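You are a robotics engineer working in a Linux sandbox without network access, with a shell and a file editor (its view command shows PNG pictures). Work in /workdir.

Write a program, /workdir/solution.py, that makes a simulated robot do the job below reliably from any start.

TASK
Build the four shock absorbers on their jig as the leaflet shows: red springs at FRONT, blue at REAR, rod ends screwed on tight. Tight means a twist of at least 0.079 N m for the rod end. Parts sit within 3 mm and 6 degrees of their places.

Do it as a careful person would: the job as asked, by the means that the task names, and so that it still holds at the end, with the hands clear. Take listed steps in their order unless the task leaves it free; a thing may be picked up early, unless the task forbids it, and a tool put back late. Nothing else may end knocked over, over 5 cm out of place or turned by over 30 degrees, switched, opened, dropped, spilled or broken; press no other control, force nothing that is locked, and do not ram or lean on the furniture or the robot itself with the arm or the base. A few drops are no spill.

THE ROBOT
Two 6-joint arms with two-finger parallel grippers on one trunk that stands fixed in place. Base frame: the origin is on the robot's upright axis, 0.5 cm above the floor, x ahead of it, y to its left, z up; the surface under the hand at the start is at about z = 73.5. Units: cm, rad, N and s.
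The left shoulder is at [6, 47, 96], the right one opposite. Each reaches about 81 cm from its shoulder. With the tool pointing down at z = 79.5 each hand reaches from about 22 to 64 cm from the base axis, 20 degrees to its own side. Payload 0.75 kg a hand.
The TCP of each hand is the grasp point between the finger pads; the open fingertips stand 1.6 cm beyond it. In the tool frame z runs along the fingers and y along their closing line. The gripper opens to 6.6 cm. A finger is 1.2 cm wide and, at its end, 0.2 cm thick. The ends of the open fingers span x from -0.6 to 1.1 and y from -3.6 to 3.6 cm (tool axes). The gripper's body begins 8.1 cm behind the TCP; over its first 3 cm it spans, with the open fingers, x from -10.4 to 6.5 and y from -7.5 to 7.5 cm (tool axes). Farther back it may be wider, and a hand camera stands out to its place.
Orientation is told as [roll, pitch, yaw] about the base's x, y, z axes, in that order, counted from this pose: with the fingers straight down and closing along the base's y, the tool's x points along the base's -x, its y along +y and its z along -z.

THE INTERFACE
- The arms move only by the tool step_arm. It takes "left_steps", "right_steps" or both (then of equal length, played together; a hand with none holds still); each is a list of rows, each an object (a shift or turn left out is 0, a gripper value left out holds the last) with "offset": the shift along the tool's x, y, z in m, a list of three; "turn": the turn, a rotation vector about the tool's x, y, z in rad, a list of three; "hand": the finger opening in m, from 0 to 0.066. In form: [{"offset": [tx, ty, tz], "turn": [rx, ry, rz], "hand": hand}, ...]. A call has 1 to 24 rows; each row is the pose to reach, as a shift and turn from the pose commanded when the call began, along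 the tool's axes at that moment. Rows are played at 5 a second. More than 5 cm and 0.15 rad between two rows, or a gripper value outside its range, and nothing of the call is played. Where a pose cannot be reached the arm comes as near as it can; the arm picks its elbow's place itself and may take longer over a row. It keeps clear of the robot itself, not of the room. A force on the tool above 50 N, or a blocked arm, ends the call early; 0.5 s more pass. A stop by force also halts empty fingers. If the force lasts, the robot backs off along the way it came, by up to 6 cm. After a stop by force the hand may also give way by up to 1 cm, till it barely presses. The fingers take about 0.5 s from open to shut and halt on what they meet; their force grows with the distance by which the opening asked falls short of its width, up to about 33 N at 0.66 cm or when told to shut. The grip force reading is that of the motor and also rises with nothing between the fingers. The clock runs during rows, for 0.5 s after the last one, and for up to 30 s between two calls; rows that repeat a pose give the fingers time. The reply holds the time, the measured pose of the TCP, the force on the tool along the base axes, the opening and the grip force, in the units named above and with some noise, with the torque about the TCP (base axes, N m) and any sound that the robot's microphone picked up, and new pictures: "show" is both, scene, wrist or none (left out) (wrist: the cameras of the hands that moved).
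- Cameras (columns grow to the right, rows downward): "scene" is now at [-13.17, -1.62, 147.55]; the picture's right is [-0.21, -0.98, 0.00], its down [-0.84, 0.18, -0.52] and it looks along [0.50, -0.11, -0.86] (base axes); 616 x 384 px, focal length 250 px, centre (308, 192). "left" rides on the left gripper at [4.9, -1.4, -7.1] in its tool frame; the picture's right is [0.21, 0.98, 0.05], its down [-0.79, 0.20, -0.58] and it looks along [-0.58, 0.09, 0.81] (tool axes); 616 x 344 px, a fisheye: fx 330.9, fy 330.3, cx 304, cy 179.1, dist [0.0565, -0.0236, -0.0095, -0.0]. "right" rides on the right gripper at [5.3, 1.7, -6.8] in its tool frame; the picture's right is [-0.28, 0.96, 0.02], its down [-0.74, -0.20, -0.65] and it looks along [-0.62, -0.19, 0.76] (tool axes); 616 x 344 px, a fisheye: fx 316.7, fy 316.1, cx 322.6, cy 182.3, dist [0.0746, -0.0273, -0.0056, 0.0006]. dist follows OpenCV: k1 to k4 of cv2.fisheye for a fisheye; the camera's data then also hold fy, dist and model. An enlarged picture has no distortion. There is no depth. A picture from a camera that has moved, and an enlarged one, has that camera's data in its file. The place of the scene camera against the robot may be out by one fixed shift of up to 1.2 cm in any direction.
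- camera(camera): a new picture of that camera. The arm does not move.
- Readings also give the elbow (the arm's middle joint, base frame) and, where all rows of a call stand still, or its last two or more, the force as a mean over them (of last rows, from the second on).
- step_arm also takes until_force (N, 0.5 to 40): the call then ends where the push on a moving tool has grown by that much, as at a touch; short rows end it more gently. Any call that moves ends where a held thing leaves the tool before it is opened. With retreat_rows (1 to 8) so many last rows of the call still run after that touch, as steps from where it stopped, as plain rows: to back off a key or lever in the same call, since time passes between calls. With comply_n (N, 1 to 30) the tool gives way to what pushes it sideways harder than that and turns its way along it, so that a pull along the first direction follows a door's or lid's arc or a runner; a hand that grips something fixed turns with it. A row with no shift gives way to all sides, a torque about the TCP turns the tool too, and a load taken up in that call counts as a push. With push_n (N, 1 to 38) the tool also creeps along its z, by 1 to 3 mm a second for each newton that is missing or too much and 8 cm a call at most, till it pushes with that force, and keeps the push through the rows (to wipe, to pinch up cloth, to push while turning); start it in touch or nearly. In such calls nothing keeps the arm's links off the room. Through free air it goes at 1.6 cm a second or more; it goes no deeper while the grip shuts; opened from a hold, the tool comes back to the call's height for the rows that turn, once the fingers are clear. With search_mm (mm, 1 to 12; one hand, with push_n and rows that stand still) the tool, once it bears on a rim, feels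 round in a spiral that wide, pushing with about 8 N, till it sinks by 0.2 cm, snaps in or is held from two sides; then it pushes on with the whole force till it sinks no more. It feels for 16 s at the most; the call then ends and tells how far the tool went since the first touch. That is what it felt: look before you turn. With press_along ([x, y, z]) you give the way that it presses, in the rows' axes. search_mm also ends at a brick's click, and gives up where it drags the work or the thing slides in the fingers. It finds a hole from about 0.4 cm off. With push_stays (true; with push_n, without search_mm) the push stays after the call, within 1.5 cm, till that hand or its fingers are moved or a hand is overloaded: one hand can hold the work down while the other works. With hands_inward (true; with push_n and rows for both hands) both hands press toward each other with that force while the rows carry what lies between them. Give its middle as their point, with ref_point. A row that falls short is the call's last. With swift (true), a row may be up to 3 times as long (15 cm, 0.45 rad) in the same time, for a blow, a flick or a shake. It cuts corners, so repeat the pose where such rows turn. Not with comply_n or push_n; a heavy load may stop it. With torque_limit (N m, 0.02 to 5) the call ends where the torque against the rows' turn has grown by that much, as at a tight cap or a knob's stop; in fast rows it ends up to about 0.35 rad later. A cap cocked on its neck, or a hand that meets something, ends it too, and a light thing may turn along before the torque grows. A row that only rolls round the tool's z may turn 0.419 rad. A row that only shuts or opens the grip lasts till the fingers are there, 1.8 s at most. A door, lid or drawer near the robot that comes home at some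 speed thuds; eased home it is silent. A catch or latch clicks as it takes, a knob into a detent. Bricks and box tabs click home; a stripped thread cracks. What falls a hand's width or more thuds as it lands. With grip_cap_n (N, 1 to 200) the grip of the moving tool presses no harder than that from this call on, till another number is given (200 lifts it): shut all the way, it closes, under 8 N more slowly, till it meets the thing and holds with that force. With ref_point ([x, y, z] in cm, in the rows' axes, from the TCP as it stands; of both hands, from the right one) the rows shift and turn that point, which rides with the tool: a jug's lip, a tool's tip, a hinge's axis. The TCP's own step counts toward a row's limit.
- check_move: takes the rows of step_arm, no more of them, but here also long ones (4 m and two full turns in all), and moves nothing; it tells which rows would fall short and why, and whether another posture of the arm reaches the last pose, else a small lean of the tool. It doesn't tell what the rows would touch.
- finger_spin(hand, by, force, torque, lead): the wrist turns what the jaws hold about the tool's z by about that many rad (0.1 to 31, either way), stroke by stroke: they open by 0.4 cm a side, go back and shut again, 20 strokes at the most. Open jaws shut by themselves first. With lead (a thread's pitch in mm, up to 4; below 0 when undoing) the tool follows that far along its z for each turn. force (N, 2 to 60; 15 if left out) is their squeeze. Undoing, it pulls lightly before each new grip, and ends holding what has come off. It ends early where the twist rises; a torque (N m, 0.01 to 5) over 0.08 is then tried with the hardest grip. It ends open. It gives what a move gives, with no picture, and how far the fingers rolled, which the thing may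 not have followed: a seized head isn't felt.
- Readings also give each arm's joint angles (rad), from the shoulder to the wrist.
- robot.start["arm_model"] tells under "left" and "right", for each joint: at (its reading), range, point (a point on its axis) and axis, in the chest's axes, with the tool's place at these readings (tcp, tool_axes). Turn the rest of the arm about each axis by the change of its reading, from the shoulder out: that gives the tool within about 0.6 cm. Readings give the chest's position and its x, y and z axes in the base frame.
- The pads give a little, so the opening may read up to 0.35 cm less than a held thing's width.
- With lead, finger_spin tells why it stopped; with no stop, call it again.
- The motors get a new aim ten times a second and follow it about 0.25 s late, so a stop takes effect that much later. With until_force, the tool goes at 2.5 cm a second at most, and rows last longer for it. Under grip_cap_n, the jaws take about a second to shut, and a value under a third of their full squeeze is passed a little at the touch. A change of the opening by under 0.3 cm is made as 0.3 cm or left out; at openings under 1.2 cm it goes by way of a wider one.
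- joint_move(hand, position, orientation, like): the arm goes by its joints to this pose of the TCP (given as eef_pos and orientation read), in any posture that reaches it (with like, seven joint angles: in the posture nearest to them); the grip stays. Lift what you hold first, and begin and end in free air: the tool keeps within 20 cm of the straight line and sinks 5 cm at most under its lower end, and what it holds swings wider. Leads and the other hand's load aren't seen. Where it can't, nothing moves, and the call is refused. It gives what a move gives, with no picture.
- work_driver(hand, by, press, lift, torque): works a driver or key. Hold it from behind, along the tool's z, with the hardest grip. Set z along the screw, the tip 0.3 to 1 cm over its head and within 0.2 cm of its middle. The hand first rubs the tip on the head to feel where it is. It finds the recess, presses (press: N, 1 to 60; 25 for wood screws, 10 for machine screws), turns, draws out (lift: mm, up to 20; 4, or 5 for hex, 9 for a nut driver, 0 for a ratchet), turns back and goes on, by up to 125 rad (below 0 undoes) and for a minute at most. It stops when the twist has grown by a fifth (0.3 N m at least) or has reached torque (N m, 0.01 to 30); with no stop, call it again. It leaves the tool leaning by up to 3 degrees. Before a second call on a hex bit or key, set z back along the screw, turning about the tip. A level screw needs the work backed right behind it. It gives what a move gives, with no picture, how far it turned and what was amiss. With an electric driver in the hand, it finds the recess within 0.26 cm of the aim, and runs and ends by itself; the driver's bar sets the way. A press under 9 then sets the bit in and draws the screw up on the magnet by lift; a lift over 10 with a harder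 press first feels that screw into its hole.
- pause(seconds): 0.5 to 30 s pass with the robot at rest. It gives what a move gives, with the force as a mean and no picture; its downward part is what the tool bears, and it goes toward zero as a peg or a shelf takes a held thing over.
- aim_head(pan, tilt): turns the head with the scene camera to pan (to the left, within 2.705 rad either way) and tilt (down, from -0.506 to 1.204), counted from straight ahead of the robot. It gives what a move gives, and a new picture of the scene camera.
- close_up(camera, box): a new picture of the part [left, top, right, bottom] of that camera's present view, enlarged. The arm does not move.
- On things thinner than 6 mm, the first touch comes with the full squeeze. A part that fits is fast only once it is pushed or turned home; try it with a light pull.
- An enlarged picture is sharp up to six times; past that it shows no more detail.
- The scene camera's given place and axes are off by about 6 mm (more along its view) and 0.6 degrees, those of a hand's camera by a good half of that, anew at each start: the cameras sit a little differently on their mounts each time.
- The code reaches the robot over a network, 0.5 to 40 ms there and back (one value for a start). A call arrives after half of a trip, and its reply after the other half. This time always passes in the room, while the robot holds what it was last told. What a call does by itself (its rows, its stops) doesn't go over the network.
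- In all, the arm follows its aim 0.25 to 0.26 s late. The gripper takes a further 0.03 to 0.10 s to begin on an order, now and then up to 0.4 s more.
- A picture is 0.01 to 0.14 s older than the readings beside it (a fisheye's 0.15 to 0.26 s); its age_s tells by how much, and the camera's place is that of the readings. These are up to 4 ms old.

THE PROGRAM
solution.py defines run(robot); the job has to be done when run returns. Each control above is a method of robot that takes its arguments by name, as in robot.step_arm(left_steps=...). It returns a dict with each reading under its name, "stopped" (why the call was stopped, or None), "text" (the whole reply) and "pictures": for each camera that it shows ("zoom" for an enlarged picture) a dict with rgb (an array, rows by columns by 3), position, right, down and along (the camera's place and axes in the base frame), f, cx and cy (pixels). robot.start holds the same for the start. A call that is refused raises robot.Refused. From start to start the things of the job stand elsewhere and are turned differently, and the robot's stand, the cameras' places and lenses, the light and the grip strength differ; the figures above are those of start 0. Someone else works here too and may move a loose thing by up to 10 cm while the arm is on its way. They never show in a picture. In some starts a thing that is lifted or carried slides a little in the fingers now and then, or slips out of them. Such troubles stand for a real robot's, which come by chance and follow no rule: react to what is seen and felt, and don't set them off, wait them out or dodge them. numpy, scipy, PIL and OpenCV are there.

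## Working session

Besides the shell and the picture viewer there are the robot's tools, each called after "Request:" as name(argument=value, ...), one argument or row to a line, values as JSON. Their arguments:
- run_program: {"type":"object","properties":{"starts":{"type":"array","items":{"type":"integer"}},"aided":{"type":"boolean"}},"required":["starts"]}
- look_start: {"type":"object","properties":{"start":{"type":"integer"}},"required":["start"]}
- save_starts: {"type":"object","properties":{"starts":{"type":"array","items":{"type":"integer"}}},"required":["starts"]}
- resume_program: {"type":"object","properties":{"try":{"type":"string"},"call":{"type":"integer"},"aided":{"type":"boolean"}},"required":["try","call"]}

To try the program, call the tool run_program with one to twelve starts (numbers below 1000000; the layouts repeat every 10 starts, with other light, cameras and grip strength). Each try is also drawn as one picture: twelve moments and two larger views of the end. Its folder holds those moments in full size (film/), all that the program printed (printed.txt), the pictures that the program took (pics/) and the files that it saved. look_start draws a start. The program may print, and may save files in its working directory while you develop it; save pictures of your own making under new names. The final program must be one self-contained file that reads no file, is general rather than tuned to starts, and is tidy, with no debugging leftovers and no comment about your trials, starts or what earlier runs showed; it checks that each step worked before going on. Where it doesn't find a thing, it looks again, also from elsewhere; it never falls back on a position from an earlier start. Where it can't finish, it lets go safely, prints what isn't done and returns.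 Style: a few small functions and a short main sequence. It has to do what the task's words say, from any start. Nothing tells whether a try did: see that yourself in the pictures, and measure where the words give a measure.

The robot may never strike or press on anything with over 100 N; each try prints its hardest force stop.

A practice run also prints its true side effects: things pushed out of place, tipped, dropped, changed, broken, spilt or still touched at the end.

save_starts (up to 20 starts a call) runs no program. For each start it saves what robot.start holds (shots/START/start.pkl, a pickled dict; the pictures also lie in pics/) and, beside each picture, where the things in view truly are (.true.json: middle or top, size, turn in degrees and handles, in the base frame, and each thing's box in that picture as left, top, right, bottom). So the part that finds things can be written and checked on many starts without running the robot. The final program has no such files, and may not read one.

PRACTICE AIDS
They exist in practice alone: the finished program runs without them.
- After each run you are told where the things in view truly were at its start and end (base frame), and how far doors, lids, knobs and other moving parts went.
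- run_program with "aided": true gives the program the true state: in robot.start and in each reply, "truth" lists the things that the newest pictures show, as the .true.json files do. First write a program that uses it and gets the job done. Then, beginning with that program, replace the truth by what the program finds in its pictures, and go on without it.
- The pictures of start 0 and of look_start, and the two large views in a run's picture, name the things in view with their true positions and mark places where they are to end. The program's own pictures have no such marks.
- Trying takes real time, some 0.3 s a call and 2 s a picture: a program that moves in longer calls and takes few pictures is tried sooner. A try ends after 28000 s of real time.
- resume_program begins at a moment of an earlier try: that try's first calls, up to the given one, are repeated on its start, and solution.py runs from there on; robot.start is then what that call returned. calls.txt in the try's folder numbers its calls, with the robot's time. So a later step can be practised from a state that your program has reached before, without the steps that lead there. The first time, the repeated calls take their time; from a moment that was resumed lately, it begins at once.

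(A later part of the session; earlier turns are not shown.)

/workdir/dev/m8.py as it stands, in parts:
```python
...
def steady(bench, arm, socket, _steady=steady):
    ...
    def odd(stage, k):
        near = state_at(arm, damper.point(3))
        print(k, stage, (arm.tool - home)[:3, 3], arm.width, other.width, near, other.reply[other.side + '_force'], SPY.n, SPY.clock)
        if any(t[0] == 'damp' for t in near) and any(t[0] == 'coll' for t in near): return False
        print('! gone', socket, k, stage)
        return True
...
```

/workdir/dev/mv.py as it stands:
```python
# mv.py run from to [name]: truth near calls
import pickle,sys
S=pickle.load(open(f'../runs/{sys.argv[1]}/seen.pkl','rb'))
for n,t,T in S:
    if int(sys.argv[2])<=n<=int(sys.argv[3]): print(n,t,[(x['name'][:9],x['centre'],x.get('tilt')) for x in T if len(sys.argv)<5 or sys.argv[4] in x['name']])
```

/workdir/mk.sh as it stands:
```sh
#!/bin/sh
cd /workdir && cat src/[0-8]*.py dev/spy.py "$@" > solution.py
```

Request:
run_program(
  starts=[10,13,15,19],
  aided=true,
)

```text
start 10: the program ran to its end; ended at 437 s after 356 calls; force stops 0; side effects: none; picture: runs/047_start10/film.png
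truly, at the start (base frame, cm): damper middle [47.3, 25.5, 79.4], turned 67.0 degrees; preload collar middle [50.8, -29.9, 73.9], turned -118.0 degrees; red coil spring middle [66.0, 10.4, 76.3], turned -104.0 degrees; yellow spring cup middle [36.0, 5.9, 74.1], turned 35.0 degrees; damper middle [53.2, 23.4, 79.4], turned 37.0 degrees; preload collar middle [47.2, -23.9, 73.9], turned -77.0 degrees; red coil spring middle [65.3, 3.4, 76.3], turned -83.0 degrees; yellow spring cup middle [63.4, -8.1, 74.1], turned 149.0 degrees; damper middle [45.1, 19.6, 79.4], turned -139.0 degrees; preload collar middle [65.8, -20.2, 73.9], turned 155.0 degrees; blue coil spring middle [67.6, 25.9, 76.3], turned -9.0 degrees; yellow spring cup middle [27.6, -3.5, 74.1], turned 3.0 degrees; damper middle [51.0, 17.5, 79.4], turned -157.0 degrees; preload collar middle [39.6, -43.6, 73.9], turned -175.0 degrees; blue coil spring middle [60.1, -3.8, 76.3], turned -87.0 degrees; yellow spring cup middle [55.1, -9.8, 74.1], turned -50.0 degrees
truly, at the end (base frame, cm): damper middle [47.9, -7.3, 79.6], turned 84.0 degrees; preload collar middle [47.9, -7.3, 77.0], turned -34.0 degrees; red coil spring middle [66.0, 10.4, 76.3], turned -104.0 degrees; yellow spring cup middle [36.0, 5.9, 74.1], turned 35.0 degrees; damper middle [53.3, 23.3, 79.4], turned 37.0 degrees; preload collar middle [47.2, -23.9, 73.9], turned -77.0 degrees; red coil spring middle [65.3, 3.4, 76.3], turned -83.0 degrees; yellow spring cup middle [63.4, -8.1, 74.1], turned 149.0 degrees; damper middle [45.2, 19.6, 79.4], turned -140.0 degrees; preload collar middle [48.6, -0.5, 77.0], turned 165.0 degrees; blue coil spring middle [67.6, 25.9, 76.3], turned -9.0 degrees; yellow spring cup middle [27.6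, -3.5, 74.1], turned 3.0 degrees; damper middle [48.6, -0.5, 79.6], turned 84.0 degrees; preload collar middle [39.6, -43.6, 73.9], turned -175.0 degrees; blue coil spring middle [60.1, -3.8, 76.3], turned -87.0 degrees; yellow spring cup middle [55.1, -9.8, 74.1], turned -50.0 degrees
! gone 1 0 open @ 285 ready collar 1
! gone 2 0 open @ 334 ready collar 2
! done @ 347 ready collar 2
real time 435 cpu 105 sim 437 @ 347 ready collar 2

start 13: the program ran to its end; ended at 385 s after 319 calls; force stops 0; side effects: none; picture: runs/047_start13/film.png
truly, at the start (base frame, cm): damper middle [35.1, 21.8, 79.7], turned 126.0 degrees; preload collar middle [36.0, -1.5, 74.5], turned -165.0 degrees; red coil spring middle [63.6, 25.5, 76.8], turned -84.0 degrees; yellow spring cup middle [42.9, -22.1, 74.6], turned 166.0 degrees; damper middle [41.1, 22.2, 79.7], turned -24.0 degrees; preload collar middle [59.7, -14.4, 74.5], turned -46.0 degrees; red coil spring middle [53.3, 10.3, 76.8], turned -111.0 degrees; yellow spring cup middle [43.5, -46.3, 74.6], turned -37.0 degrees; damper middle [35.5, 15.8, 79.7], turned 122.0 degrees; preload collar middle [31.1, -10.7, 74.5], turned -107.0 degrees; blue coil spring middle [61.9, 5.0, 76.8], turned 48.0 degrees; yellow spring cup middle [63.7, -23.1, 74.6], turned 131.0 degrees; damper middle [41.5, 16.2, 79.7], turned 158.0 degrees; preload collar middle [65.4, -11.1, 74.5], turned 126.0 degrees; blue coil spring middle [53.3, 19.7, 76.8], turned -92.0 degrees; yellow spring cup middle [40.4, -9.1, 74.6], turned -82.0 degrees
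truly, at the end (base frame, cm): damper middle [35.1, 21.7, 79.7], turned 126.0 degrees; preload collar middle [47.3, 0.8, 77.4], turned 119.0 degrees; red coil spring middle [63.6, 25.5, 76.8], turned -84.0 degrees; yellow spring cup middle [42.9, -22.1, 74.6], turned 166.0 degrees; damper middle [47.3, 0.8, 79.9], turned 89.0 degrees; preload collar middle [59.7, -14.4, 74.5], turned -46.0 degrees; red coil spring middle [53.3, 10.3, 76.8], turned -111.0 degrees; yellow spring cup middle [43.5, -46.3, 74.6], turned -37.0 degrees; damper middle [47.1, -5.7, 79.9], turned 89.0 degrees; preload collar middle [47.1, -5.8, 77.4], turned 16.0 degrees; blue coil spring middle [61.9, 5.0, 76.8], turned 48.0 degrees; yellow spring cup middle [63.7, -23.1, 74.6], turned 131.0 degrees; damper middle [41.5, 16.1, 79.7], turned 158.0 degrees; preload collar middle [65.4, -11.1, 74.5], turned 126.0 degrees; blue coil spring middle [53.3, 19.7, 76.8], turned -92.0 degrees; yellow spring cup middle [40.4, -9.1, 74.6], turned -82.0 degrees
Setback: the collar is not where it was expected @ 185 collar 1 try 0
! gone 1 0 open @ 254 ready collar 1
! gone 2 0 open @ 304 ready collar 2
! done @ 317 ready collar 2
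real time 377 cpu 95 sim 385 @ 317 ready collar 2

start 15: the program ran to its end; ended at 356 s after 289 calls; force stops 0; side effects: none; picture: runs/047_start15/film.png
truly, at the start (base frame, cm): damper middle [37.8, 18.1, 79.3], turned -91.0 degrees; preload collar middle [61.2, -32.0, 73.8], turned -27.0 degrees; red coil spring middle [52.8, 29.6, 76.3], turned -86.0 degrees; yellow spring cup middle [28.6, -37.2, 74.0], turned -180.0 degrees; damper middle [43.8, 20.0, 79.3], turned 12.0 degrees; preload collar middle [59.2, -22.4, 73.8], turned 172.0 degrees; red coil spring middle [60.0, 19.4, 76.3], turned -73.0 degrees; damper middle [39.7, 12.0, 79.3], turned -165.0 degrees; preload collar middle [61.7, -13.2, 73.8], turned -34.0 degrees; blue coil spring middle [63.1, -4.6, 76.3], turned -110.0 degrees; yellow spring cup middle [33.2, -23.5, 74.0], turned 32.0 degrees; damper middle [45.8, 14.0, 79.3], turned -60.0 degrees; preload collar middle [25.7, -31.5, 73.8], turned 140.0 degrees; blue coil spring middle [51.5, 18.4, 76.3], turned -102.0 degrees; yellow spring cup middle [60.3, -36.7, 74.0], turned -134.0 degrees; rod end middle [51.2, -28.9, 75.6], turned -57.0 degrees
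truly, at the end (base frame, cm): damper middle [49.7, -9.4, 79.5], turned -92.0 degrees; preload collar middle [50.0, -2.4, 76.9], turned 42.0 degrees; red coil spring middle [52.8, 29.6, 76.3], turned -86.0 degrees; yellow spring cup middle [28.6, -37.2, 74.0], turned -180.0 degrees; damper middle [43.9, 20.1, 79.3], turned 12.0 degrees; preload collar middle [49.7, -9.4, 76.9], turned -129.0 degrees; red coil spring middle [60.0, 19.4, 76.3], turned -73.0 degrees; yellow spring cup middle [56.8, -45.5, 74.0], turned 34.0 degrees; damper middle [50.0, -2.4, 79.5], turned -92.0 degrees; preload collar middle [61.7, -13.2, 73.8], turned -34.0 degrees; blue coil spring middle [63.1, -4.6, 76.3], turned -110.0 degrees; yellow spring cup middle [33.2, -23.5, 74.0], turned 32.0 degrees; damper middle [45.8, 14.0, 79.3], turned -60.0 degrees; preload collar middle [25.7, -31.5, 73.8], turned 140.0 degrees; blue coil spring middle [51.5, 18.4, 76.3], turned -102.0 degrees; yellow spring cup middle [60.3, -36.7, 74.0], turned -134.0 degrees
! gone 1 0 open @ 226 ready collar 1
! gone 2 0 open @ 273 ready collar 2
! done @ 285 ready collar 2
real time 357 cpu 83 sim 356 @ 285 ready collar 2

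start 19: the program ran to its end; ended at 388 s after 304 calls; force stops 0; side effects: none; picture: runs/047_start19/film.png
truly, at the start (base frame, cm): damper middle [42.4, 29.2, 79.2], turned -36.0 degrees; preload collar middle [34.5, -35.6, 73.6], turned -155.0 degrees; red coil spring middle [71.8, 17.7, 76.1], turned 79.0 degrees; yellow spring cup middle [39.5, 1.7, 73.8], turned 130.0 degrees; damper middle [48.3, 26.7, 79.2], turned -113.0 degrees; preload collar middle [37.5, -4.7, 73.6], turned -65.0 degrees; red coil spring middle [56.2, 18.1, 76.1], turned -113.0 degrees; yellow spring cup middle [56.8, -42.0, 73.8], turned 103.0 degrees; damper middle [39.9, 23.4, 79.2], turned -6.0 degrees; preload collar middle [60.1, -33.7, 73.6], turned 158.0 degrees; blue coil spring middle [56.8, 6.8, 76.1], turned -19.0 degrees; yellow spring cup middle [57.1, -14.6, 73.8], turned -171.0 degrees; damper middle [45.8, 20.8, 79.2], turned -5.0 degrees; preload collar middle [37.6, -14.1, 73.6], turned -85.0 degrees; blue coil spring middle [62.7, 43.0, 76.1], turned -112.0 degrees; yellow spring cup middle [62.0, -21.5, 73.8], turned 153.0 degrees
truly, at the end (base frame, cm): damper middle [42.4, 29.2, 79.2], turned -36.0 degrees; preload collar middle [34.5, -35.6, 73.6], turned -155.0 degrees; red coil spring middle [71.8, 17.7, 76.1], turned 79.0 degrees; yellow spring cup middle [39.5, 1.7, 73.8], turned 130.0 degrees; damper middle [50.2, 3.4, 79.4], turned -91.0 degrees; preload collar middle [50.1, -3.6, 76.7], turned -53.0 degrees; red coil spring middle [56.2, 18.1, 76.1], turned -113.0 degrees; yellow spring cup middle [56.8, -42.0, 73.8], turned 103.0 degrees; damper middle [39.9, 23.4, 79.2], turned -6.0 degrees; preload collar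 middle [60.1, -33.7, 73.6], turned 158.0 degrees; blue coil spring middle [56.8, 6.8, 76.1], turned -19.0 degrees; yellow spring cup middle [57.1, -14.6, 73.8], turned -171.0 degrees; damper middle [50.1, -3.6, 79.4], turned 89.0 degrees; preload collar middle [50.2, 3.4, 76.7], turned -102.0 degrees; blue coil spring middle [62.7, 43.0, 76.1], turned -112.0 degrees; yellow spring cup middle [62.0, -21.5, 73.8], turned 153.0 degrees
! gone 1 0 open @ 238 ready collar 1
! gone 2 0 open @ 289 ready collar 2
! done @ 302 ready collar 2
real time 375 cpu 89 sim 388 @ 302 ready collar 2
```

```bash
cd /workdir; for s in 10 13 15 19; do grep -h -E "^steady|pinch|^0 open|seat collar|take .* collar|  down" runs/047_start$s/log.txt | tail -12 | cut -c1-200; echo; done
```

```text
take right collar [180.  43.] 0.45 [ 65.16 -20.36  73.81] off [-0.04  0.09 -0.27] miss [ 0.03  0.11 -0.03] 2.73 q2 1.03 254
  down 0.6 [ 0.11 -0.03 -0.14]
steady 0.06 [-0.58  1.27  0.62 -1.06  1.23  1.74]
  pinch [ 0.13 -0.25 -0.03] 0.31 283
0 open [-0.01  0.    0.36] 4.12 0.31 [('prel', [48.7, -0.5, 77.0], 2, 165.0), ('damp', [48.8, -0.5, 79.6], 2, 84.0)] [-8.3, 5.1, 3.0] 285 358.1
seat collar 1 [ 0.    0.01 -0.01] 0.89 0.89 290
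take right collar [165.  43.] 0.45 [ 50.1  -30.02  73.8 ] off [-0.04  0.06 -0.28] miss [ 0.09 -0.01  0.01] 2.67 q2 1.81 301
  down 0.6 [0.05 0.15 0.01]
steady 0.0 [-0.68  1.26  0.78 -1.45  0.91  1.88]
  pinch [ 0.38 -0.05  0.03] 0.12 332
0 open [ 0.11 -0.1   0.31] 4.06 0.12 [('damp', [48.2, -7.0, 79.7], 5, 85.0), ('prel', [48.1, -7.2, 77.1], 5, -34.0)] [-8.1, 7.5, 4.1] 334 419.9
seat collar 2 [ 0.01 -0.   -0.03] 0.89 0.89 339

take left collar [180.  43.] 0.45 [35.64 -1.56 74.68] off [ 0.05 -0.08 -0.05] miss [ 0.02 -0.08  0.13] 2.55 q2 1.13 219
  down 0.6 [ 0.05 -0.05 -0.01]
steady 0.0 [ 0.71  0.95  1.12  0.93  0.62 -1.37]
  pinch [ 0.19 -0.12  0.11] 0.3 252
0 open [-0.02 -0.04  0.36] 4.05 0.3 [('prel', [47.4, 0.7, 77.4], 2, 119.0), ('damp', [47.4, 0.7, 79.9], 2, 89.0)] [-8.6, -6.4, 2.5] 254 301.6
seat collar 1 [ 0.02  0.01 -0.  ] 0.8 0.8 259
take left collar [45. 43.] 0.45 [26.64 -6.62 74.72] off [ 0.3  -0.01 -0.01] miss [-0.   -0.04  0.03] 2.61 q2 0.98 270
  down 0.6 [-0.14  0.03 -0.03]
steady 0.0 [ 0.49  1.08  0.99  1.1   1.22 -1.95]
  pinch [-0.42  0.85  0.14] 0.27 302
0 open [0.06 0.07 0.1 ] 4.02 0.27 [('damp', [46.8, -5.4, 80.0], 6, 88.0), ('prel', [47.0, -5.6, 77.5], 6, 16.0)] [15.2, 9.0, -0.8] 304 367.2
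seat collar 2 [-0.   -0.02 -0.02] 0.82 0.82 309

take right collar [150.  43.] 0.45 [ 62.44 -30.75  73.97] off [0.22 0.02 0.  ] miss [-0.   -0.02  0.05] 2.75 q2 1.18 195
  down 0.6 [0.1  0.18 0.01]
steady 0.4 [-0.57  1.33  0.49 -1.05  1.2   1.63]
  pinch [0.37 0.1  0.05] 0.22 224
0 open [ 0.03 -0.01  0.39] 4.16 0.22 [('prel', [50.1, -2.3, 77.0], 5, 17.0), ('damp', [50.3, -2.1, 79.6], 5, -92.0)] [-19.2, 12.1, 3.6] 226 282.3
seat collar 1 [ 0.   -0.03 -0.01] 0.84 0.84 231
take right collar [180.  43.] 0.45 [ 60.16 -21.28  73.99] off [ 0.18 -0.02  0.02] miss [ 0.03  0.07 -0.01] 2.74 q2 1.31 242
  down 0.6 [ 0.14  0.01 -0.11]
steady 0.0 [-0.76  1.18  0.8  -1.12  0.53  1.39]
  pinch [ 0.49 -0.28  0.06] 0.32 271
0 open [-0.05  0.05  0.32] 4.14 0.32 [('damp', [49.9, -9.4, 79.6], 2, -92.0), ('prel', [49.8, -9.4, 76.9], 2, -130.0)] [-13.8, 11.7, 4.7] 273 340.2
seat collar 2 [-0.03  0.02 -0.03] 0.84 0.84 278

take left collar [135.  43.] 0.45 [ 36.49 -14.69  73.79] off [-0.06 -0.05 -0.16] miss [ 0.11  0.02 -0.01] 2.72 q2 0.78 206
  down 0.6 [ 0.03 -0.02 -0.14]
steady 0.0 [ 0.71  1.02  1.13  1.42  0.48 -1.74]
  pinch [0.16 0.07 0.02] 0.32 236
0 open [0.07 0.04 0.42] 4.12 0.32 [('damp', [50.2, 3.4, 79.4], 1, -91.0), ('prel', [50.2, 3.4, 76.7], 1, -102.0)] [-6.9, -5.7, 4.1] 238 304.1
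seat collar 1 [ 0.02  0.02 -0.01] 0.81 0.81 243
take left collar [150.  43.] 0.45 [36.51 -5.31 73.79] off [-0.03 -0.05 -0.17] miss [ 0.   -0.03  0.07] 2.76 q2 1.25 253
  down 0.6 [ 0.11 -0.08  0.19]
steady 0.0 [ 0.46  1.27  0.74  1.27  1.34 -1.96]
  pinch [0.28 0.06 0.15] 0.32 287
0 open [-0.16 -0.02  0.22] 4.16 0.32 [('prel', [50.2, -3.5, 76.8], 1, -52.0), ('damp', [50.2, -3.5, 79.4], 1, 89.0)] [-13.9, -6.3, 3.5] 289 370.5
seat collar 2 [-0.   -0.02 -0.1 ] 0.85 0.85 294
```

```bash
cd /workdir; sed -i "s/== 'coll'/== 'prel'/" dev/m8.py; ./mk.sh dev/m8.py
```

```text
(no output)
```

Request:
run_program(
  starts=[10,13,15,19],
  aided=true,
)

```text
start 10: the program ran to its end; ended at 741 s after 674 calls; force stops 0; side effects: none; picture: runs/048_start10/film.png
truly, at the start (base frame, cm): damper middle [47.3, 25.5, 79.4], turned 67.0 degrees; preload collar middle [50.8, -29.9, 73.9], turned -118.0 degrees; red coil spring middle [66.0, 10.4, 76.3], turned -104.0 degrees; yellow spring cup middle [36.0, 5.9, 74.1], turned 35.0 degrees; damper middle [53.2, 23.4, 79.4], turned 37.0 degrees; preload collar middle [47.2, -23.9, 73.9], turned -77.0 degrees; red coil spring middle [65.3, 3.4, 76.3], turned -83.0 degrees; yellow spring cup middle [63.4, -8.1, 74.1], turned 149.0 degrees; damper middle [45.1, 19.6, 79.4], turned -139.0 degrees; preload collar middle [65.8, -20.2, 73.9], turned 155.0 degrees; blue coil spring middle [67.6, 25.9, 76.3], turned -9.0 degrees; yellow spring cup middle [27.6, -3.5, 74.1], turned 3.0 degrees; damper middle [51.0, 17.5, 79.4], turned -157.0 degrees; preload collar middle [39.6, -43.6, 73.9], turned -175.0 degrees; blue coil spring middle [60.1, -3.8, 76.3], turned -87.0 degrees; yellow spring cup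 middle [55.1, -9.8, 74.1], turned -50.0 degrees
truly, at the end (base frame, cm): damper middle [48.6, -0.5, 79.6], turned 84.0 degrees; preload collar middle [48.0, -7.3, 77.0], turned -27.0 degrees; red coil spring middle [66.0, 10.4, 76.3], turned -104.0 degrees; yellow spring cup middle [36.0, 5.9, 74.1], turned 35.0 degrees; damper middle [53.1, 23.3, 79.4], turned 37.0 degrees; preload collar middle [47.2, -23.9, 73.9], turned -77.0 degrees; red coil spring middle [65.3, 3.4, 76.3], turned -83.0 degrees; yellow spring cup middle [63.4, -8.1, 74.1], turned 149.0 degrees; damper middle [45.1, 19.6, 79.4], turned -139.0 degrees; preload collar middle [48.6, -0.5, 77.0], turned 172.0 degrees; blue coil spring middle [67.6, 25.9, 76.3], turned -9.0 degrees; yellow spring cup middle [27.6, -3.5, 74.1], turned 3.0 degrees; damper middle [48.0, -7.3, 79.6], turned -96.0 degrees; preload collar middle [45.2, -43.3, 73.9], turned -175.0 degrees; blue coil spring middle [60.1, -3.8, 76.3], turned -87.0 degrees; yellow spring cup middle [55.1, -9.8, 74.1], turned -50.0 degrees
! fine 1 29 @ 426 ready collar 1
Setback: the collar is not where it was expected @ 437 collar 2 try 0
! fine 2 29 @ 656 ready collar 2
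! done @ 668 ready collar 2
real time 771 cpu 113 sim 741 @ 668 ready collar 2

start 13: the program ran to its end; ended at 663 s after 582 calls; force stops 0; side effects: none; picture: runs/048_start13/film.png
truly, at the start (base frame, cm): damper middle [35.1, 21.8, 79.7], turned 126.0 degrees; preload collar middle [36.0, -1.5, 74.5], turned -165.0 degrees; red coil spring middle [63.6, 25.5, 76.8], turned -84.0 degrees; yellow spring cup middle [42.9, -22.1, 74.6], turned 166.0 degrees; damper middle [41.1, 22.2, 79.7], turned -24.0 degrees; preload collar middle [59.7, -14.4, 74.5], turned -46.0 degrees; red coil spring middle [53.3, 10.3, 76.8], turned -111.0 degrees; yellow spring cup middle [43.5, -46.3, 74.6], turned -37.0 degrees; damper middle [35.5, 15.8, 79.7], turned 122.0 degrees; preload collar middle [31.1, -10.7, 74.5], turned -107.0 degrees; blue coil spring middle [61.9, 5.0, 76.8], turned 48.0 degrees; yellow spring cup middle [63.7, -23.1, 74.6], turned 131.0 degrees; damper middle [41.5, 16.2, 79.7], turned 158.0 degrees; preload collar middle [65.4, -11.1, 74.5], turned 126.0 degrees; blue coil spring middle [53.3, 19.7, 76.8], turned -92.0 degrees; yellow spring cup middle [40.4, -9.1, 74.6], turned -82.0 degrees
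truly, at the end (base frame, cm): damper middle [35.1, 21.7, 79.7], turned 126.0 degrees; preload collar middle [47.1, -5.7, 77.4], turned -176.0 degrees; red coil spring middle [63.6, 25.5, 76.8], turned -84.0 degrees; yellow spring cup middle [42.9, -22.1, 74.6], turned 166.0 degrees; damper middle [47.3, 0.8, 79.9], turned 89.0 degrees; preload collar middle [59.7, -14.4, 74.5], turned -46.0 degrees; red coil spring middle [53.3, 10.3, 76.8], turned -111.0 degrees; yellow spring cup middle [43.5, -46.3, 74.6], turned -37.0 degrees; damper middle [47.1, -5.7, 79.9], turned 89.0 degrees; preload collar middle [47.3, 0.8, 77.4], turned -61.0 degrees; blue coil spring middle [61.9, 5.0, 76.8], turned 48.0 degrees; yellow spring cup middle [63.7, -23.1, 74.6], turned 131.0 degrees; damper middle [41.5, 16.1, 79.7], turned 158.0 degrees; preload collar middle [65.4, -11.1, 74.5], turned 126.0 degrees; blue coil spring middle [53.3, 19.7, 76.8], turned -92.0 degrees; yellow spring cup middle [40.4, -9.1, 74.6], turned -82.0 degrees
! fine 1 29 @ 368 ready collar 1
! fine 2 29 @ 568 ready collar 2
! done @ 582 ready collar 2
real time 691 cpu 90 sim 663 @ 582 ready collar 2

start 15: the program ran to its end; ended at 685 s after 607 calls; force stops 0; side effects: none; picture: runs/048_start15/film.png
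truly, at the start (base frame, cm): damper middle [37.8, 18.1, 79.3], turned -91.0 degrees; preload collar middle [61.2, -32.0, 73.8], turned -27.0 degrees; red coil spring middle [52.8, 29.6, 76.3], turned -86.0 degrees; yellow spring cup middle [28.6, -37.2, 74.0], turned -180.0 degrees; damper middle [43.8, 20.0, 79.3], turned 12.0 degrees; preload collar middle [59.2, -22.4, 73.8], turned 172.0 degrees; red coil spring middle [60.0, 19.4, 76.3], turned -73.0 degrees; damper middle [39.7, 12.0, 79.3], turned -165.0 degrees; preload collar middle [61.7, -13.2, 73.8], turned -34.0 degrees; blue coil spring middle [63.1, -4.6, 76.3], turned -110.0 degrees; yellow spring cup middle [33.2, -23.5, 74.0], turned 32.0 degrees; damper middle [45.8, 14.0, 79.3], turned -60.0 degrees; preload collar middle [25.7, -31.5, 73.8], turned 140.0 degrees; blue coil spring middle [51.5, 18.4, 76.3], turned -102.0 degrees; yellow spring cup middle [60.3, -36.7, 74.0], turned -134.0 degrees; rod end middle [51.2, -28.9, 75.6], turned -57.0 degrees
truly, at the end (base frame, cm): damper middle [49.8, -9.4, 79.5], turned -92.0 degrees; preload collar middle [50.0, -2.5, 76.9], turned 19.0 degrees; red coil spring middle [52.8, 29.6, 76.3], turned -86.0 degrees; yellow spring cup middle [28.6, -37.2, 74.0], turned -180.0 degrees; damper middle [43.8, 20.0, 79.3], turned 12.0 degrees; preload collar middle [49.7, -9.4, 76.9], turned -138.0 degrees; red coil spring middle [60.0, 19.4, 76.3], turned -73.0 degrees; yellow spring cup middle [56.8, -45.5, 74.0], turned 34.0 degrees; damper middle [50.0, -2.4, 79.5], turned 88.0 degrees; preload collar middle [61.7, -13.2, 73.8], turned -34.0 degrees; blue coil spring middle [63.1, -4.6, 76.3], turned -110.0 degrees; yellow spring cup middle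 [33.2, -23.5, 74.0], turned 32.0 degrees; damper middle [45.8, 13.9, 79.3], turned -59.0 degrees; preload collar middle [25.7, -31.5, 73.8], turned 140.0 degrees; blue coil spring middle [51.5, 18.4, 76.3], turned -102.0 degrees; yellow spring cup middle [60.3, -36.7, 74.0], turned -134.0 degrees
! fine 1 29 @ 389 ready collar 1
! fine 2 29 @ 588 ready collar 2
! done @ 600 ready collar 2
real time 730 cpu 90 sim 684 @ 600 ready collar 2

start 19: the program ran to its end; ended at 763 s after 611 calls; force stops 0; side effects: none; picture: runs/048_start19/film.png
truly, at the start (base frame, cm): damper middle [42.4, 29.2, 79.2], turned -36.0 degrees; preload collar middle [34.5, -35.6, 73.6], turned -155.0 degrees; red coil spring middle [71.8, 17.7, 76.1], turned 79.0 degrees; yellow spring cup middle [39.5, 1.7, 73.8], turned 130.0 degrees; damper middle [48.3, 26.7, 79.2], turned -113.0 degrees; preload collar middle [37.5, -4.7, 73.6], turned -65.0 degrees; red coil spring middle [56.2, 18.1, 76.1], turned -113.0 degrees; yellow spring cup middle [56.8, -42.0, 73.8], turned 103.0 degrees; damper middle [39.9, 23.4, 79.2], turned -6.0 degrees; preload collar middle [60.1, -33.7, 73.6], turned 158.0 degrees; blue coil spring middle [56.8, 6.8, 76.1], turned -19.0 degrees; yellow spring cup middle [57.1, -14.6, 73.8], turned -171.0 degrees; damper middle [45.8, 20.8, 79.2], turned -5.0 degrees; preload collar middle [37.6, -14.1, 73.6], turned -85.0 degrees; blue coil spring middle [62.7, 43.0, 76.1], turned -112.0 degrees; yellow spring cup middle [62.0, -21.5, 73.8], turned 153.0 degrees
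truly, at the end (base frame, cm): damper middle [61.1, -3.6, 74.3], turned -11.0 degrees; preload collar middle [50.1, -3.6, 76.7], turned 149.0 degrees; red coil spring middle [71.8, 17.7, 76.1], turned 79.0 degrees; yellow spring cup middle [39.5, 1.7, 73.8], turned 130.0 degrees; damper middle [50.2, 3.4, 79.4], turned -91.0 degrees; preload collar middle [60.3, -6.0, 74.6], turned -10.0 degrees; red coil spring middle [56.2, 18.1, 76.1], turned -113.0 degrees; yellow spring cup middle [56.8, -42.0, 73.8], turned 103.0 degrees; damper middle [39.9, 23.4, 79.2], turned -6.0 degrees; preload collar middle [60.1, -33.7, 73.6], turned 158.0 degrees; blue coil spring middle [56.8, 6.8, 76.1], turned -19.0 degrees; yellow spring cup middle [57.1, -14.6, 73.8], turned -171.0 degrees; damper middle [50.1, -3.6, 79.4], turned -91.0 degrees; preload collar middle [50.2, 3.4, 76.7], turned -71.0 degrees; blue coil spring middle [62.7, 43.0, 76.1], turned -112.0 degrees; yellow spring cup middle [62.0, -21.5, 73.8], turned 153.0 degrees
Setback: the damper's rod is not where it was expected @ 229 ready collar 1
Setback: the damper's rod is not where it was expected @ 279 ready collar 2
! fine 2 29 @ 592 ready collar 2
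! done @ 605 ready collar 2
real time 773 cpu 163 sim 763 @ 605 ready collar 2
```

```bash
cd /workdir/dev; cat v.py; python3 mv.py 048_start19 215 300 damper | cut -c1-220 | head -40; python3 v.py 048_start19 '227 229 277 279' 400
```

```text
# v.py run call0 call1 [name]
from lib import *
R,C=load(sys.argv[1]); calls=eval(sys.argv[2]); rs=[r for r in R if r['call'] in calls and 'view' in r]
ims=[]; size=int(sys.argv[3]) if len(sys.argv)>3 else 400
for c in sorted({r['call'] for r in rs}):
    g=[r for r in rs if r['call']==c]; v=unpack(g[0]['view']); k=size/v.size.max(); im=cv2.resize(gm(v),None,fx=k,fy=k,interpolation=cv2.INTER_AREA)
    for r,col in zip([r for r in g if 'found' in r],[(0,255,0),(255,0,255),(0,255,255),(255,255,0)]):
        for u in (v.project(v.outline(ut(r['found']),[ut(o) for o in r.get('others',())])[0])+.5)*k:
            if 0<=u[0]<im.shape[1] and 0<=u[1]<im.shape[0] and len(sys.argv)<5: im[int(u[1]),int(u[0])]=col
    cam=g[0].get('cam',g[0].get('side',''))
    if cam!='scene' and v.camera[2,1]>0: im=im[::-1,::-1].copy()
    cv2.putText(im,'%d %s '%(c,cam[:1])+' '.join('%.2f'%r.get('share',0) for r in g),(3,14),0,.5,(255,0,255),1); ims.append(im)
tile(ims,'a.png',min(len(ims),2000//size))
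218 276.9 [('damper', [50.1, -3.5, 79.4], 0), ('damper', [50.2, 3.4, 79.4], 0), ('damper', [39.9, 23.4, 79.2], 0), ('damper', [45.8, 20.8, 79.2], 0)]
219 276.9 [('damper', [50.1, -3.5, 79.4], 0), ('damper', [50.2, 3.4, 79.4], 0), ('damper', [39.9, 23.4, 79.2], 0), ('damper', [45.8, 20.8, 79.2], 0)]
221 279.5 [('damper', [50.1, -3.5, 79.4], 0), ('damper', [50.3, 3.4, 79.4], 1), ('damper', [39.9, 23.4, 79.2], 0), ('damper', [45.8, 20.8, 79.2], 0)]
222 279.5 [('damper', [50.1, -3.5, 79.4], 0), ('damper', [50.3, 3.4, 79.4], 1), ('damper', [39.9, 23.4, 79.2], 0), ('damper', [45.8, 20.8, 79.2], 0)]
227 287.1 [('damper', [50.1, -3.5, 79.4], 0), ('damper', [50.5, 3.1, 79.5], 5), ('damper', [39.9, 23.4, 79.2], 0), ('damper', [45.8, 20.8, 79.2], 0)]
229 289.5 [('damper', [50.1, -3.5, 79.4], 0), ('damper', [50.5, 3.2, 79.5], 5), ('damper', [39.9, 23.4, 79.2], 0), ('damper', [45.8, 20.8, 79.2], 0)]
240 303.9 [('damper', [50.1, -3.5, 79.4], 0), ('damper', [50.2, 3.4, 79.4], 0), ('damper', [39.9, 23.4, 79.2], 0), ('damper', [45.8, 20.8, 79.2], 0)]
245 311.5 [('damper', [50.1, -3.5, 79.4], 0), ('damper', [50.2, 3.4, 79.4], 0), ('damper', [39.9, 23.4, 79.2], 0), ('damper', [45.8, 20.8, 79.2], 0)]
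247 313.7 [('damper', [50.1, -3.5, 79.4], 0), ('damper', [50.2, 3.4, 79.4], 0), ('damper', [39.9, 23.4, 79.2], 0), ('damper', [45.8, 20.8, 79.2], 0)]
251 318.6 [('damper', [50.1, -3.5, 79.4], 0), ('damper', [50.2, 3.4, 79.4], 0), ('damper', [39.9, 23.4, 79.2], 0), ('damper', [45.8, 20.8, 79.2], 0)]
258 328.6 [('damper', [50.1, -3.5, 79.4], 0), ('damper', [50.2, 3.4, 79.4], 0), ('damper', [39.9, 23.4, 79.2], 0), ('damper', [45.8, 20.8, 79.2], 0)]
260 330.4 [('damper', [50.1, -3.5, 79.4], 0), ('damper', [50.2, 3.4, 79.4], 0), ('damper', [39.9, 23.4, 79.2], 0), ('damper', [45.8, 20.8, 79.2], 0)]
261 330.4 [('damper', [50.1, -3.5, 79.4], 0), ('damper', [50.2, 3.4, 79.4], 0), ('damper', [39.9, 23.4, 79.2], 0), ('damper', [45.8, 20.8, 79.2], 0)]
266 336.6 [('damper', [50.1, -3.5, 79.4], 0), ('damper', [50.2, 3.4, 79.4], 0), ('damper', [39.9, 23.4, 79.2], 0), ('damper', [45.8, 20.8, 79.2], 0)]
267 336.6 [('damper', [50.1, -3.5, 79.4], 0), ('damper', [50.2, 3.4, 79.4], 0), ('damper', [39.9, 23.4, 79.2], 0), ('damper', [45.8, 20.8, 79.2], 0)]
269 339.0 [('damper', [50.2, -3.5, 79.4], 1), ('damper', [50.2, 3.4, 79.4], 0), ('damper', [39.9, 23.4, 79.2], 0), ('damper', [45.8, 20.8, 79.2], 0)]
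270 339.0 [('damper', [50.2, -3.5, 79.4], 1), ('damper', [50.2, 3.4, 79.4], 0), ('damper', [39.9, 23.4, 79.2], 0), ('damper', [45.8, 20.8, 79.2], 0)]
277 350.0 [('damper', [50.4, -3.6, 79.4], 4), ('damper', [50.2, 3.4, 79.4], 0), ('damper', [39.9, 23.4, 79.2], 0), ('damper', [45.8, 20.8, 79.2], 0)]
279 352.2 [('damper', [50.4, -3.6, 79.4], 4), ('damper', [50.2, 3.4, 79.4], 0), ('damper', [39.9, 23.4, 79.2], 0), ('damper', [45.8, 20.8, 79.2], 0)]
291 368.9 [('damper', [61.1, -3.6, 74.3], 96), ('damper', [50.2, 3.4, 79.4], 0), ('damper', [39.9, 23.4, 79.2], 0), ('damper', [45.8, 20.8, 79.2], 0)]
299 380.1 [('damper', [61.1, -3.6, 74.3], 96), ('damper', [50.2, 3.4, 79.4], 0), ('damper', [39.9, 23.4, 79.2], 0), ('damper', [45.8, 20.8, 79.2], 0)]Traceback (most recent call last):
  File "/workdir/dev/v.py", line 3, in <module>
    R,C=load(sys.argv[1]); calls=eval(sys.argv[2]); rs=[r for r in R if r['call'] in calls and 'view' in r]
                                 ~~~~^^^^^^^^^^^^^
  File "<string>", line 1
    227 229 277 279
        ^^^
SyntaxError: invalid syntax
```

View /workdir/dev/a.png

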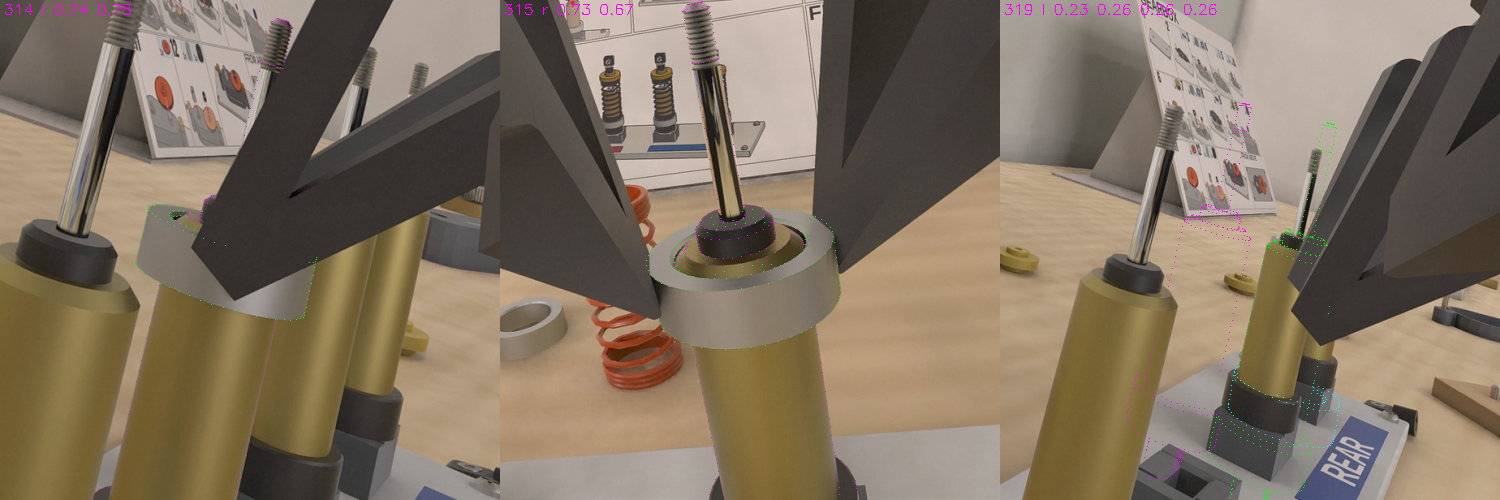

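```bash
cd /workdir/dev; python3 v.py 048_start19 '[227,229,277,279]' 400; cat ../src/30_vision.py
```

```text
# ---------------------------------------------------------------- pictures

RAY_STEPS = np.r_[np.geomspace(0.06, 1.5, 14), np.arange(1.8, 12, 0.4)]
# Shares of an outline that meet edges in a picture.
FAINTLY, FAIRLY, CLEARLY = 0.3, 0.4, 0.55


def best_first(pairs):
    return sorted(pairs, key=lambda pair: -pair[1])


def camera_pose(picture):
    axes = np.c_[picture["right"], picture["down"], picture["along"]]
    return pose(picture["position"], Rotation.from_matrix(axes).as_matrix())


def box_round(pixel, size, picture):
    """A box of that size round the pixel, pushed inside the picture."""
    half = np.array(size) / 2
    centre = np.clip(pixel, half, np.array(picture["rgb"].shape[1::-1]) - half)
    return np.r_[centre - half, centre + half].tolist()


class View:
    """An enlarged picture and the pose of its camera."""

    def __init__(self, picture, camera):
        self.camera = camera
        self.focal, self.centre = picture["f"], np.array([picture["cx"], picture["cy"]])
        self.rgb = picture["rgb"]
        self.size = np.array(self.rgb.shape[1::-1])
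        self.image = cv2.GaussianBlur(20 * np.sqrt(self.rgb.astype(np.float32) + 10), (0, 0), 0.9)
        self.noise = max(np.median(norm(self.image[::3, 2:] - self.image[::3, :-2], axis=2)), 0.8)
        self.maps = {}

    def project(self, points):
        local = (points - self.camera[:3, 3]) @ self.camera[:3, :3]
        return local[..., :2] / np.maximum(local[..., 2:], 0.01) * self.focal + self.centre

    def shows(self, pixels):
        return np.all((pixels > 3) & (pixels < self.size - 4), axis=-1)

    def on_level(self, pixels, height):
        """The points at that height which these pixels show."""
        rays = np.c_[(np.atleast_2d(pixels) - self.centre) / self.focal, np.ones(np.size(pixels) // 2)]
        rays = rays @ self.camera[:3, :3].T
        return self.camera[:3, 3] + rays * (height - self.camera[2, 3]) / rays[:, 2:]

    def hidden(self, points, things):
        rays = points[:, None] + RAY_STEPS[:, None] * unit(self.camera[:3, 3] - points)[:, None]
        return np.any([thing.contains(rays).any(1) for thing in things], axis=0)

    def outline(self, thing, others=()):
        """Points and tangents of the thing's edges that no solid hides."""
        edges = thing.shape.edges
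        points = apply(thing.pose, edges[:, :3] * thing.scale)
        tangents, radius = edges[:, 3:6] @ thing.pose[:3, :3].T, edges[:, 6:] * thing.scale
        toward = self.camera[:3, 3] - points
        toward -= tangents * np.sum(toward * tangents, 1, keepdims=True)
        ratio = np.clip(radius / norm(toward, axis=1, keepdims=True), -1, 1)
        points += radius * (np.cross(tangents, unit(toward)) * np.sqrt(1 - ratio ** 2) + unit(toward) * ratio)
        keep = (np.abs(ratio[:, 0]) < 1) & ~self.hidden(points, [thing, *others])
        return points[keep], tangents[keep]

    def normals(self, points, tangents):
        along = unit(self.project(points + 0.01 * tangents) - self.project(points))
        return along[:, ::-1] * [-1, 1]

    def edge_maps(self, slack):
        """For eight directions, how surely an edge lies within some pixels."""
        if slack not in self.maps:
            dx, dy = (cv2.Sobel(self.image, -1, *order) / (4 * self.noise) for order in ((1, 0), (0, 1)))
            xx, yy, xy = (np.einsum("ijk,ijk->ij", a, b) for a, b in ((dx, dx), (dy, dy), (dx, dy)))
            strength, direction = (xx + yy) / (xx + yy + 16), np.arctan2(2 * xy, xx - yy)
            disc = cv2.getStructuringElement(cv2.MORPH_ELLIPSE, (2 * slack + 1,) * 2)
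            maps = [strength * np.maximum(2 * np.cos(direction - k * np.pi / 4) - 1, 0) for k in range(8)]
            maps = np.array([cv2.GaussianBlur(cv2.dilate(m, disc), (0, 0), 0.7 * slack) for m in maps])
            self.maps[slack] = np.pad(maps - 0.5 * maps.mean(0), ((0, 0), (1, 1), (1, 1)))
        return self.maps[slack]

    def scan(self, thing, shifts, slack, others=(), samples=120):
        """How well the thing's outline meets the picture's edges at each of the shifts."""
        points, tangents = self.outline(thing, others)
        if not len(points):
            return np.zeros(len(shifts))
        chosen = np.linspace(0, len(points) - 1, min(samples, len(points))).astype(int)
        bins = np.round(heading(self.normals(points[chosen], tangents[chosen]).T) * 8 / np.pi).astype(int) % 8
        points, shifts = apply(inv(self.camera), points[chosen]), shifts @ self.camera[:3, :3]
        maps, scores = self.edge_maps(slack), []
        for some in np.array_split(shifts.astype(np.float32), len(shifts) // 500 + 1):
            *across, depth = some.T[:, :, None] + points.T.astype(np.float32)[:, None]
            u, v = (np.clip(x / depth * float(self.focal) + float(centre + 1.5), 0, int(size) + 1).astype(int)
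                    for x, centre, size in zip(across, self.centre, self.size))
            scores.append(maps[bins, v, u].mean(1))
        return np.concatenate(scores)

    def best_shift(self, thing, shifts, *options):
        """The thing at the best of the shifts, and its score."""
        scores = self.scan(thing, shifts, *options)
        return thing.shifted(shifts[scores.argmax()]), scores.max()

    def crossings(self, pixels, normals, reach):
        """Offsets and weights of the picture's edges along the normals."""
        steps = np.arange(-reach - 2, reach + 3)
        lines = (pixels[:, None] + steps[:, None] * normals[:, None]).astype(np.float32)
        colours = cv2.remap(self.image, lines, None, cv2.INTER_LINEAR, borderMode=cv2.BORDER_REPLICATE)
        slope = norm(colours[:, 2:] - colours[:, :-2], axis=2) / self.noise
        before, peak, after = slope[:, :-2], slope[:, 1:-1], slope[:, 2:]
        offsets = steps[2:-2] + np.clip(0.5 * (before - after) / np.minimum(before - 2 * peak + after, -1e-6), -1, 1)
        return offsets, (peak > before) * (peak >= after) * peak ** 4 / (peak ** 4 + 3.5 ** 4)

    def fit(self, thing, others=(), reach=6.0, sigma=(1, 1, 1, 0.1, 0.1, 0.1), centre=None):
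        """The thing moved so that its outline lies on the picture's edges, and the share that does.

        sigma tells how far it may be shifted and turned, reach how many pixels it may be off."""
        centre = thing.pose[:3, 3] if centre is None else centre
        prior, change, fitted = np.diag(1 / np.square(sigma)), np.zeros(6), thing
        for width in np.geomspace(reach, 0.8, 2 + int(np.log2(reach))):
            points, tangents = self.outline(fitted, others)
            inside = self.shows(self.project(points))
            if inside.sum() < 12:
                return thing, 0.0
            points, normals = points[inside], self.normals(points[inside], tangents[inside])
            pixels = self.project(points)
            offsets, strength = self.crossings(pixels, normals, int(3 * width) + 1)
            slope = np.array([np.sum((self.project(points + 1e-3 * axis) - pixels) * normals, 1)
                              for axis in np.eye(3)]).T / 1e-3
            jacobian, step = np.c_[slope, np.cross(points - centre - change[:3], slope)], np.zeros(6)
            for _ in range(12):
                match = strength * np.exp(-0.5 * ((offsets - (jacobian @ step)[:, None]) / width) ** 2)
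                weights = match / (match.sum(1, keepdims=True) + 0.3) / width ** 2
                step = np.linalg.solve(jacobian.T * weights.sum(1) @ jacobian + prior,
                                       jacobian.T @ np.sum(weights * offsets, 1) - prior @ change)
            change += step
            fitted = thing.at(moved(thing.pose, change[:3], change[3:], centre))
        return fitted, match.max(1).sum() / max(len(points), 25)

    def sweep(self, thing, radius, layer=0.0):
        """Shifts across the line of sight to the thing, and how many pixels they lie apart."""
        ray = thing.middle - self.camera[:3, 3]
        pixel = norm(ray) / self.focal
        slack = int(np.clip(radius / pixel / 15, 2, 5))
        across = span(radius, slack * pixel)
        return grid([layer], across, across) @ np.linalg.svd(ray[None])[2], slack

    def offset(self, things, radius, others=()):
        """The shift at which the things, moved together, best meet the picture's edges."""
        shifts, slack = self.sweep(things[0], radius)
        return shifts[sum(self.scan(thing, shifts, slack, [*things, *others]) for thing in things).argmax()]

    def find(self, thing, radius, others=(), depth=0.0, **options):
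        """As fit, for a thing that may be so far off across the line of sight and along it."""
        fits = []
        for layer in span(depth, 0.03 * norm(thing.middle - self.camera[:3, 3])):
            shifts, slack = self.sweep(thing, radius, layer)
            fits.append(self.fit(self.best_shift(thing, shifts, slack, others)[0], others, 2 * slack, **options))
        return best_first(fits)[0]

    def seek(self, thing, radius, others=(), **options):
        """As find, but where the thing does not show clearly it searches farther."""
        near = self.find(thing, radius, others, **options)
        far = near if near[1] > CLEARLY else self.find(thing, 3 * radius, others, radius, **options)
        return far if far[1] > max(near[1], FAIRLY) + 0.1 else near
```

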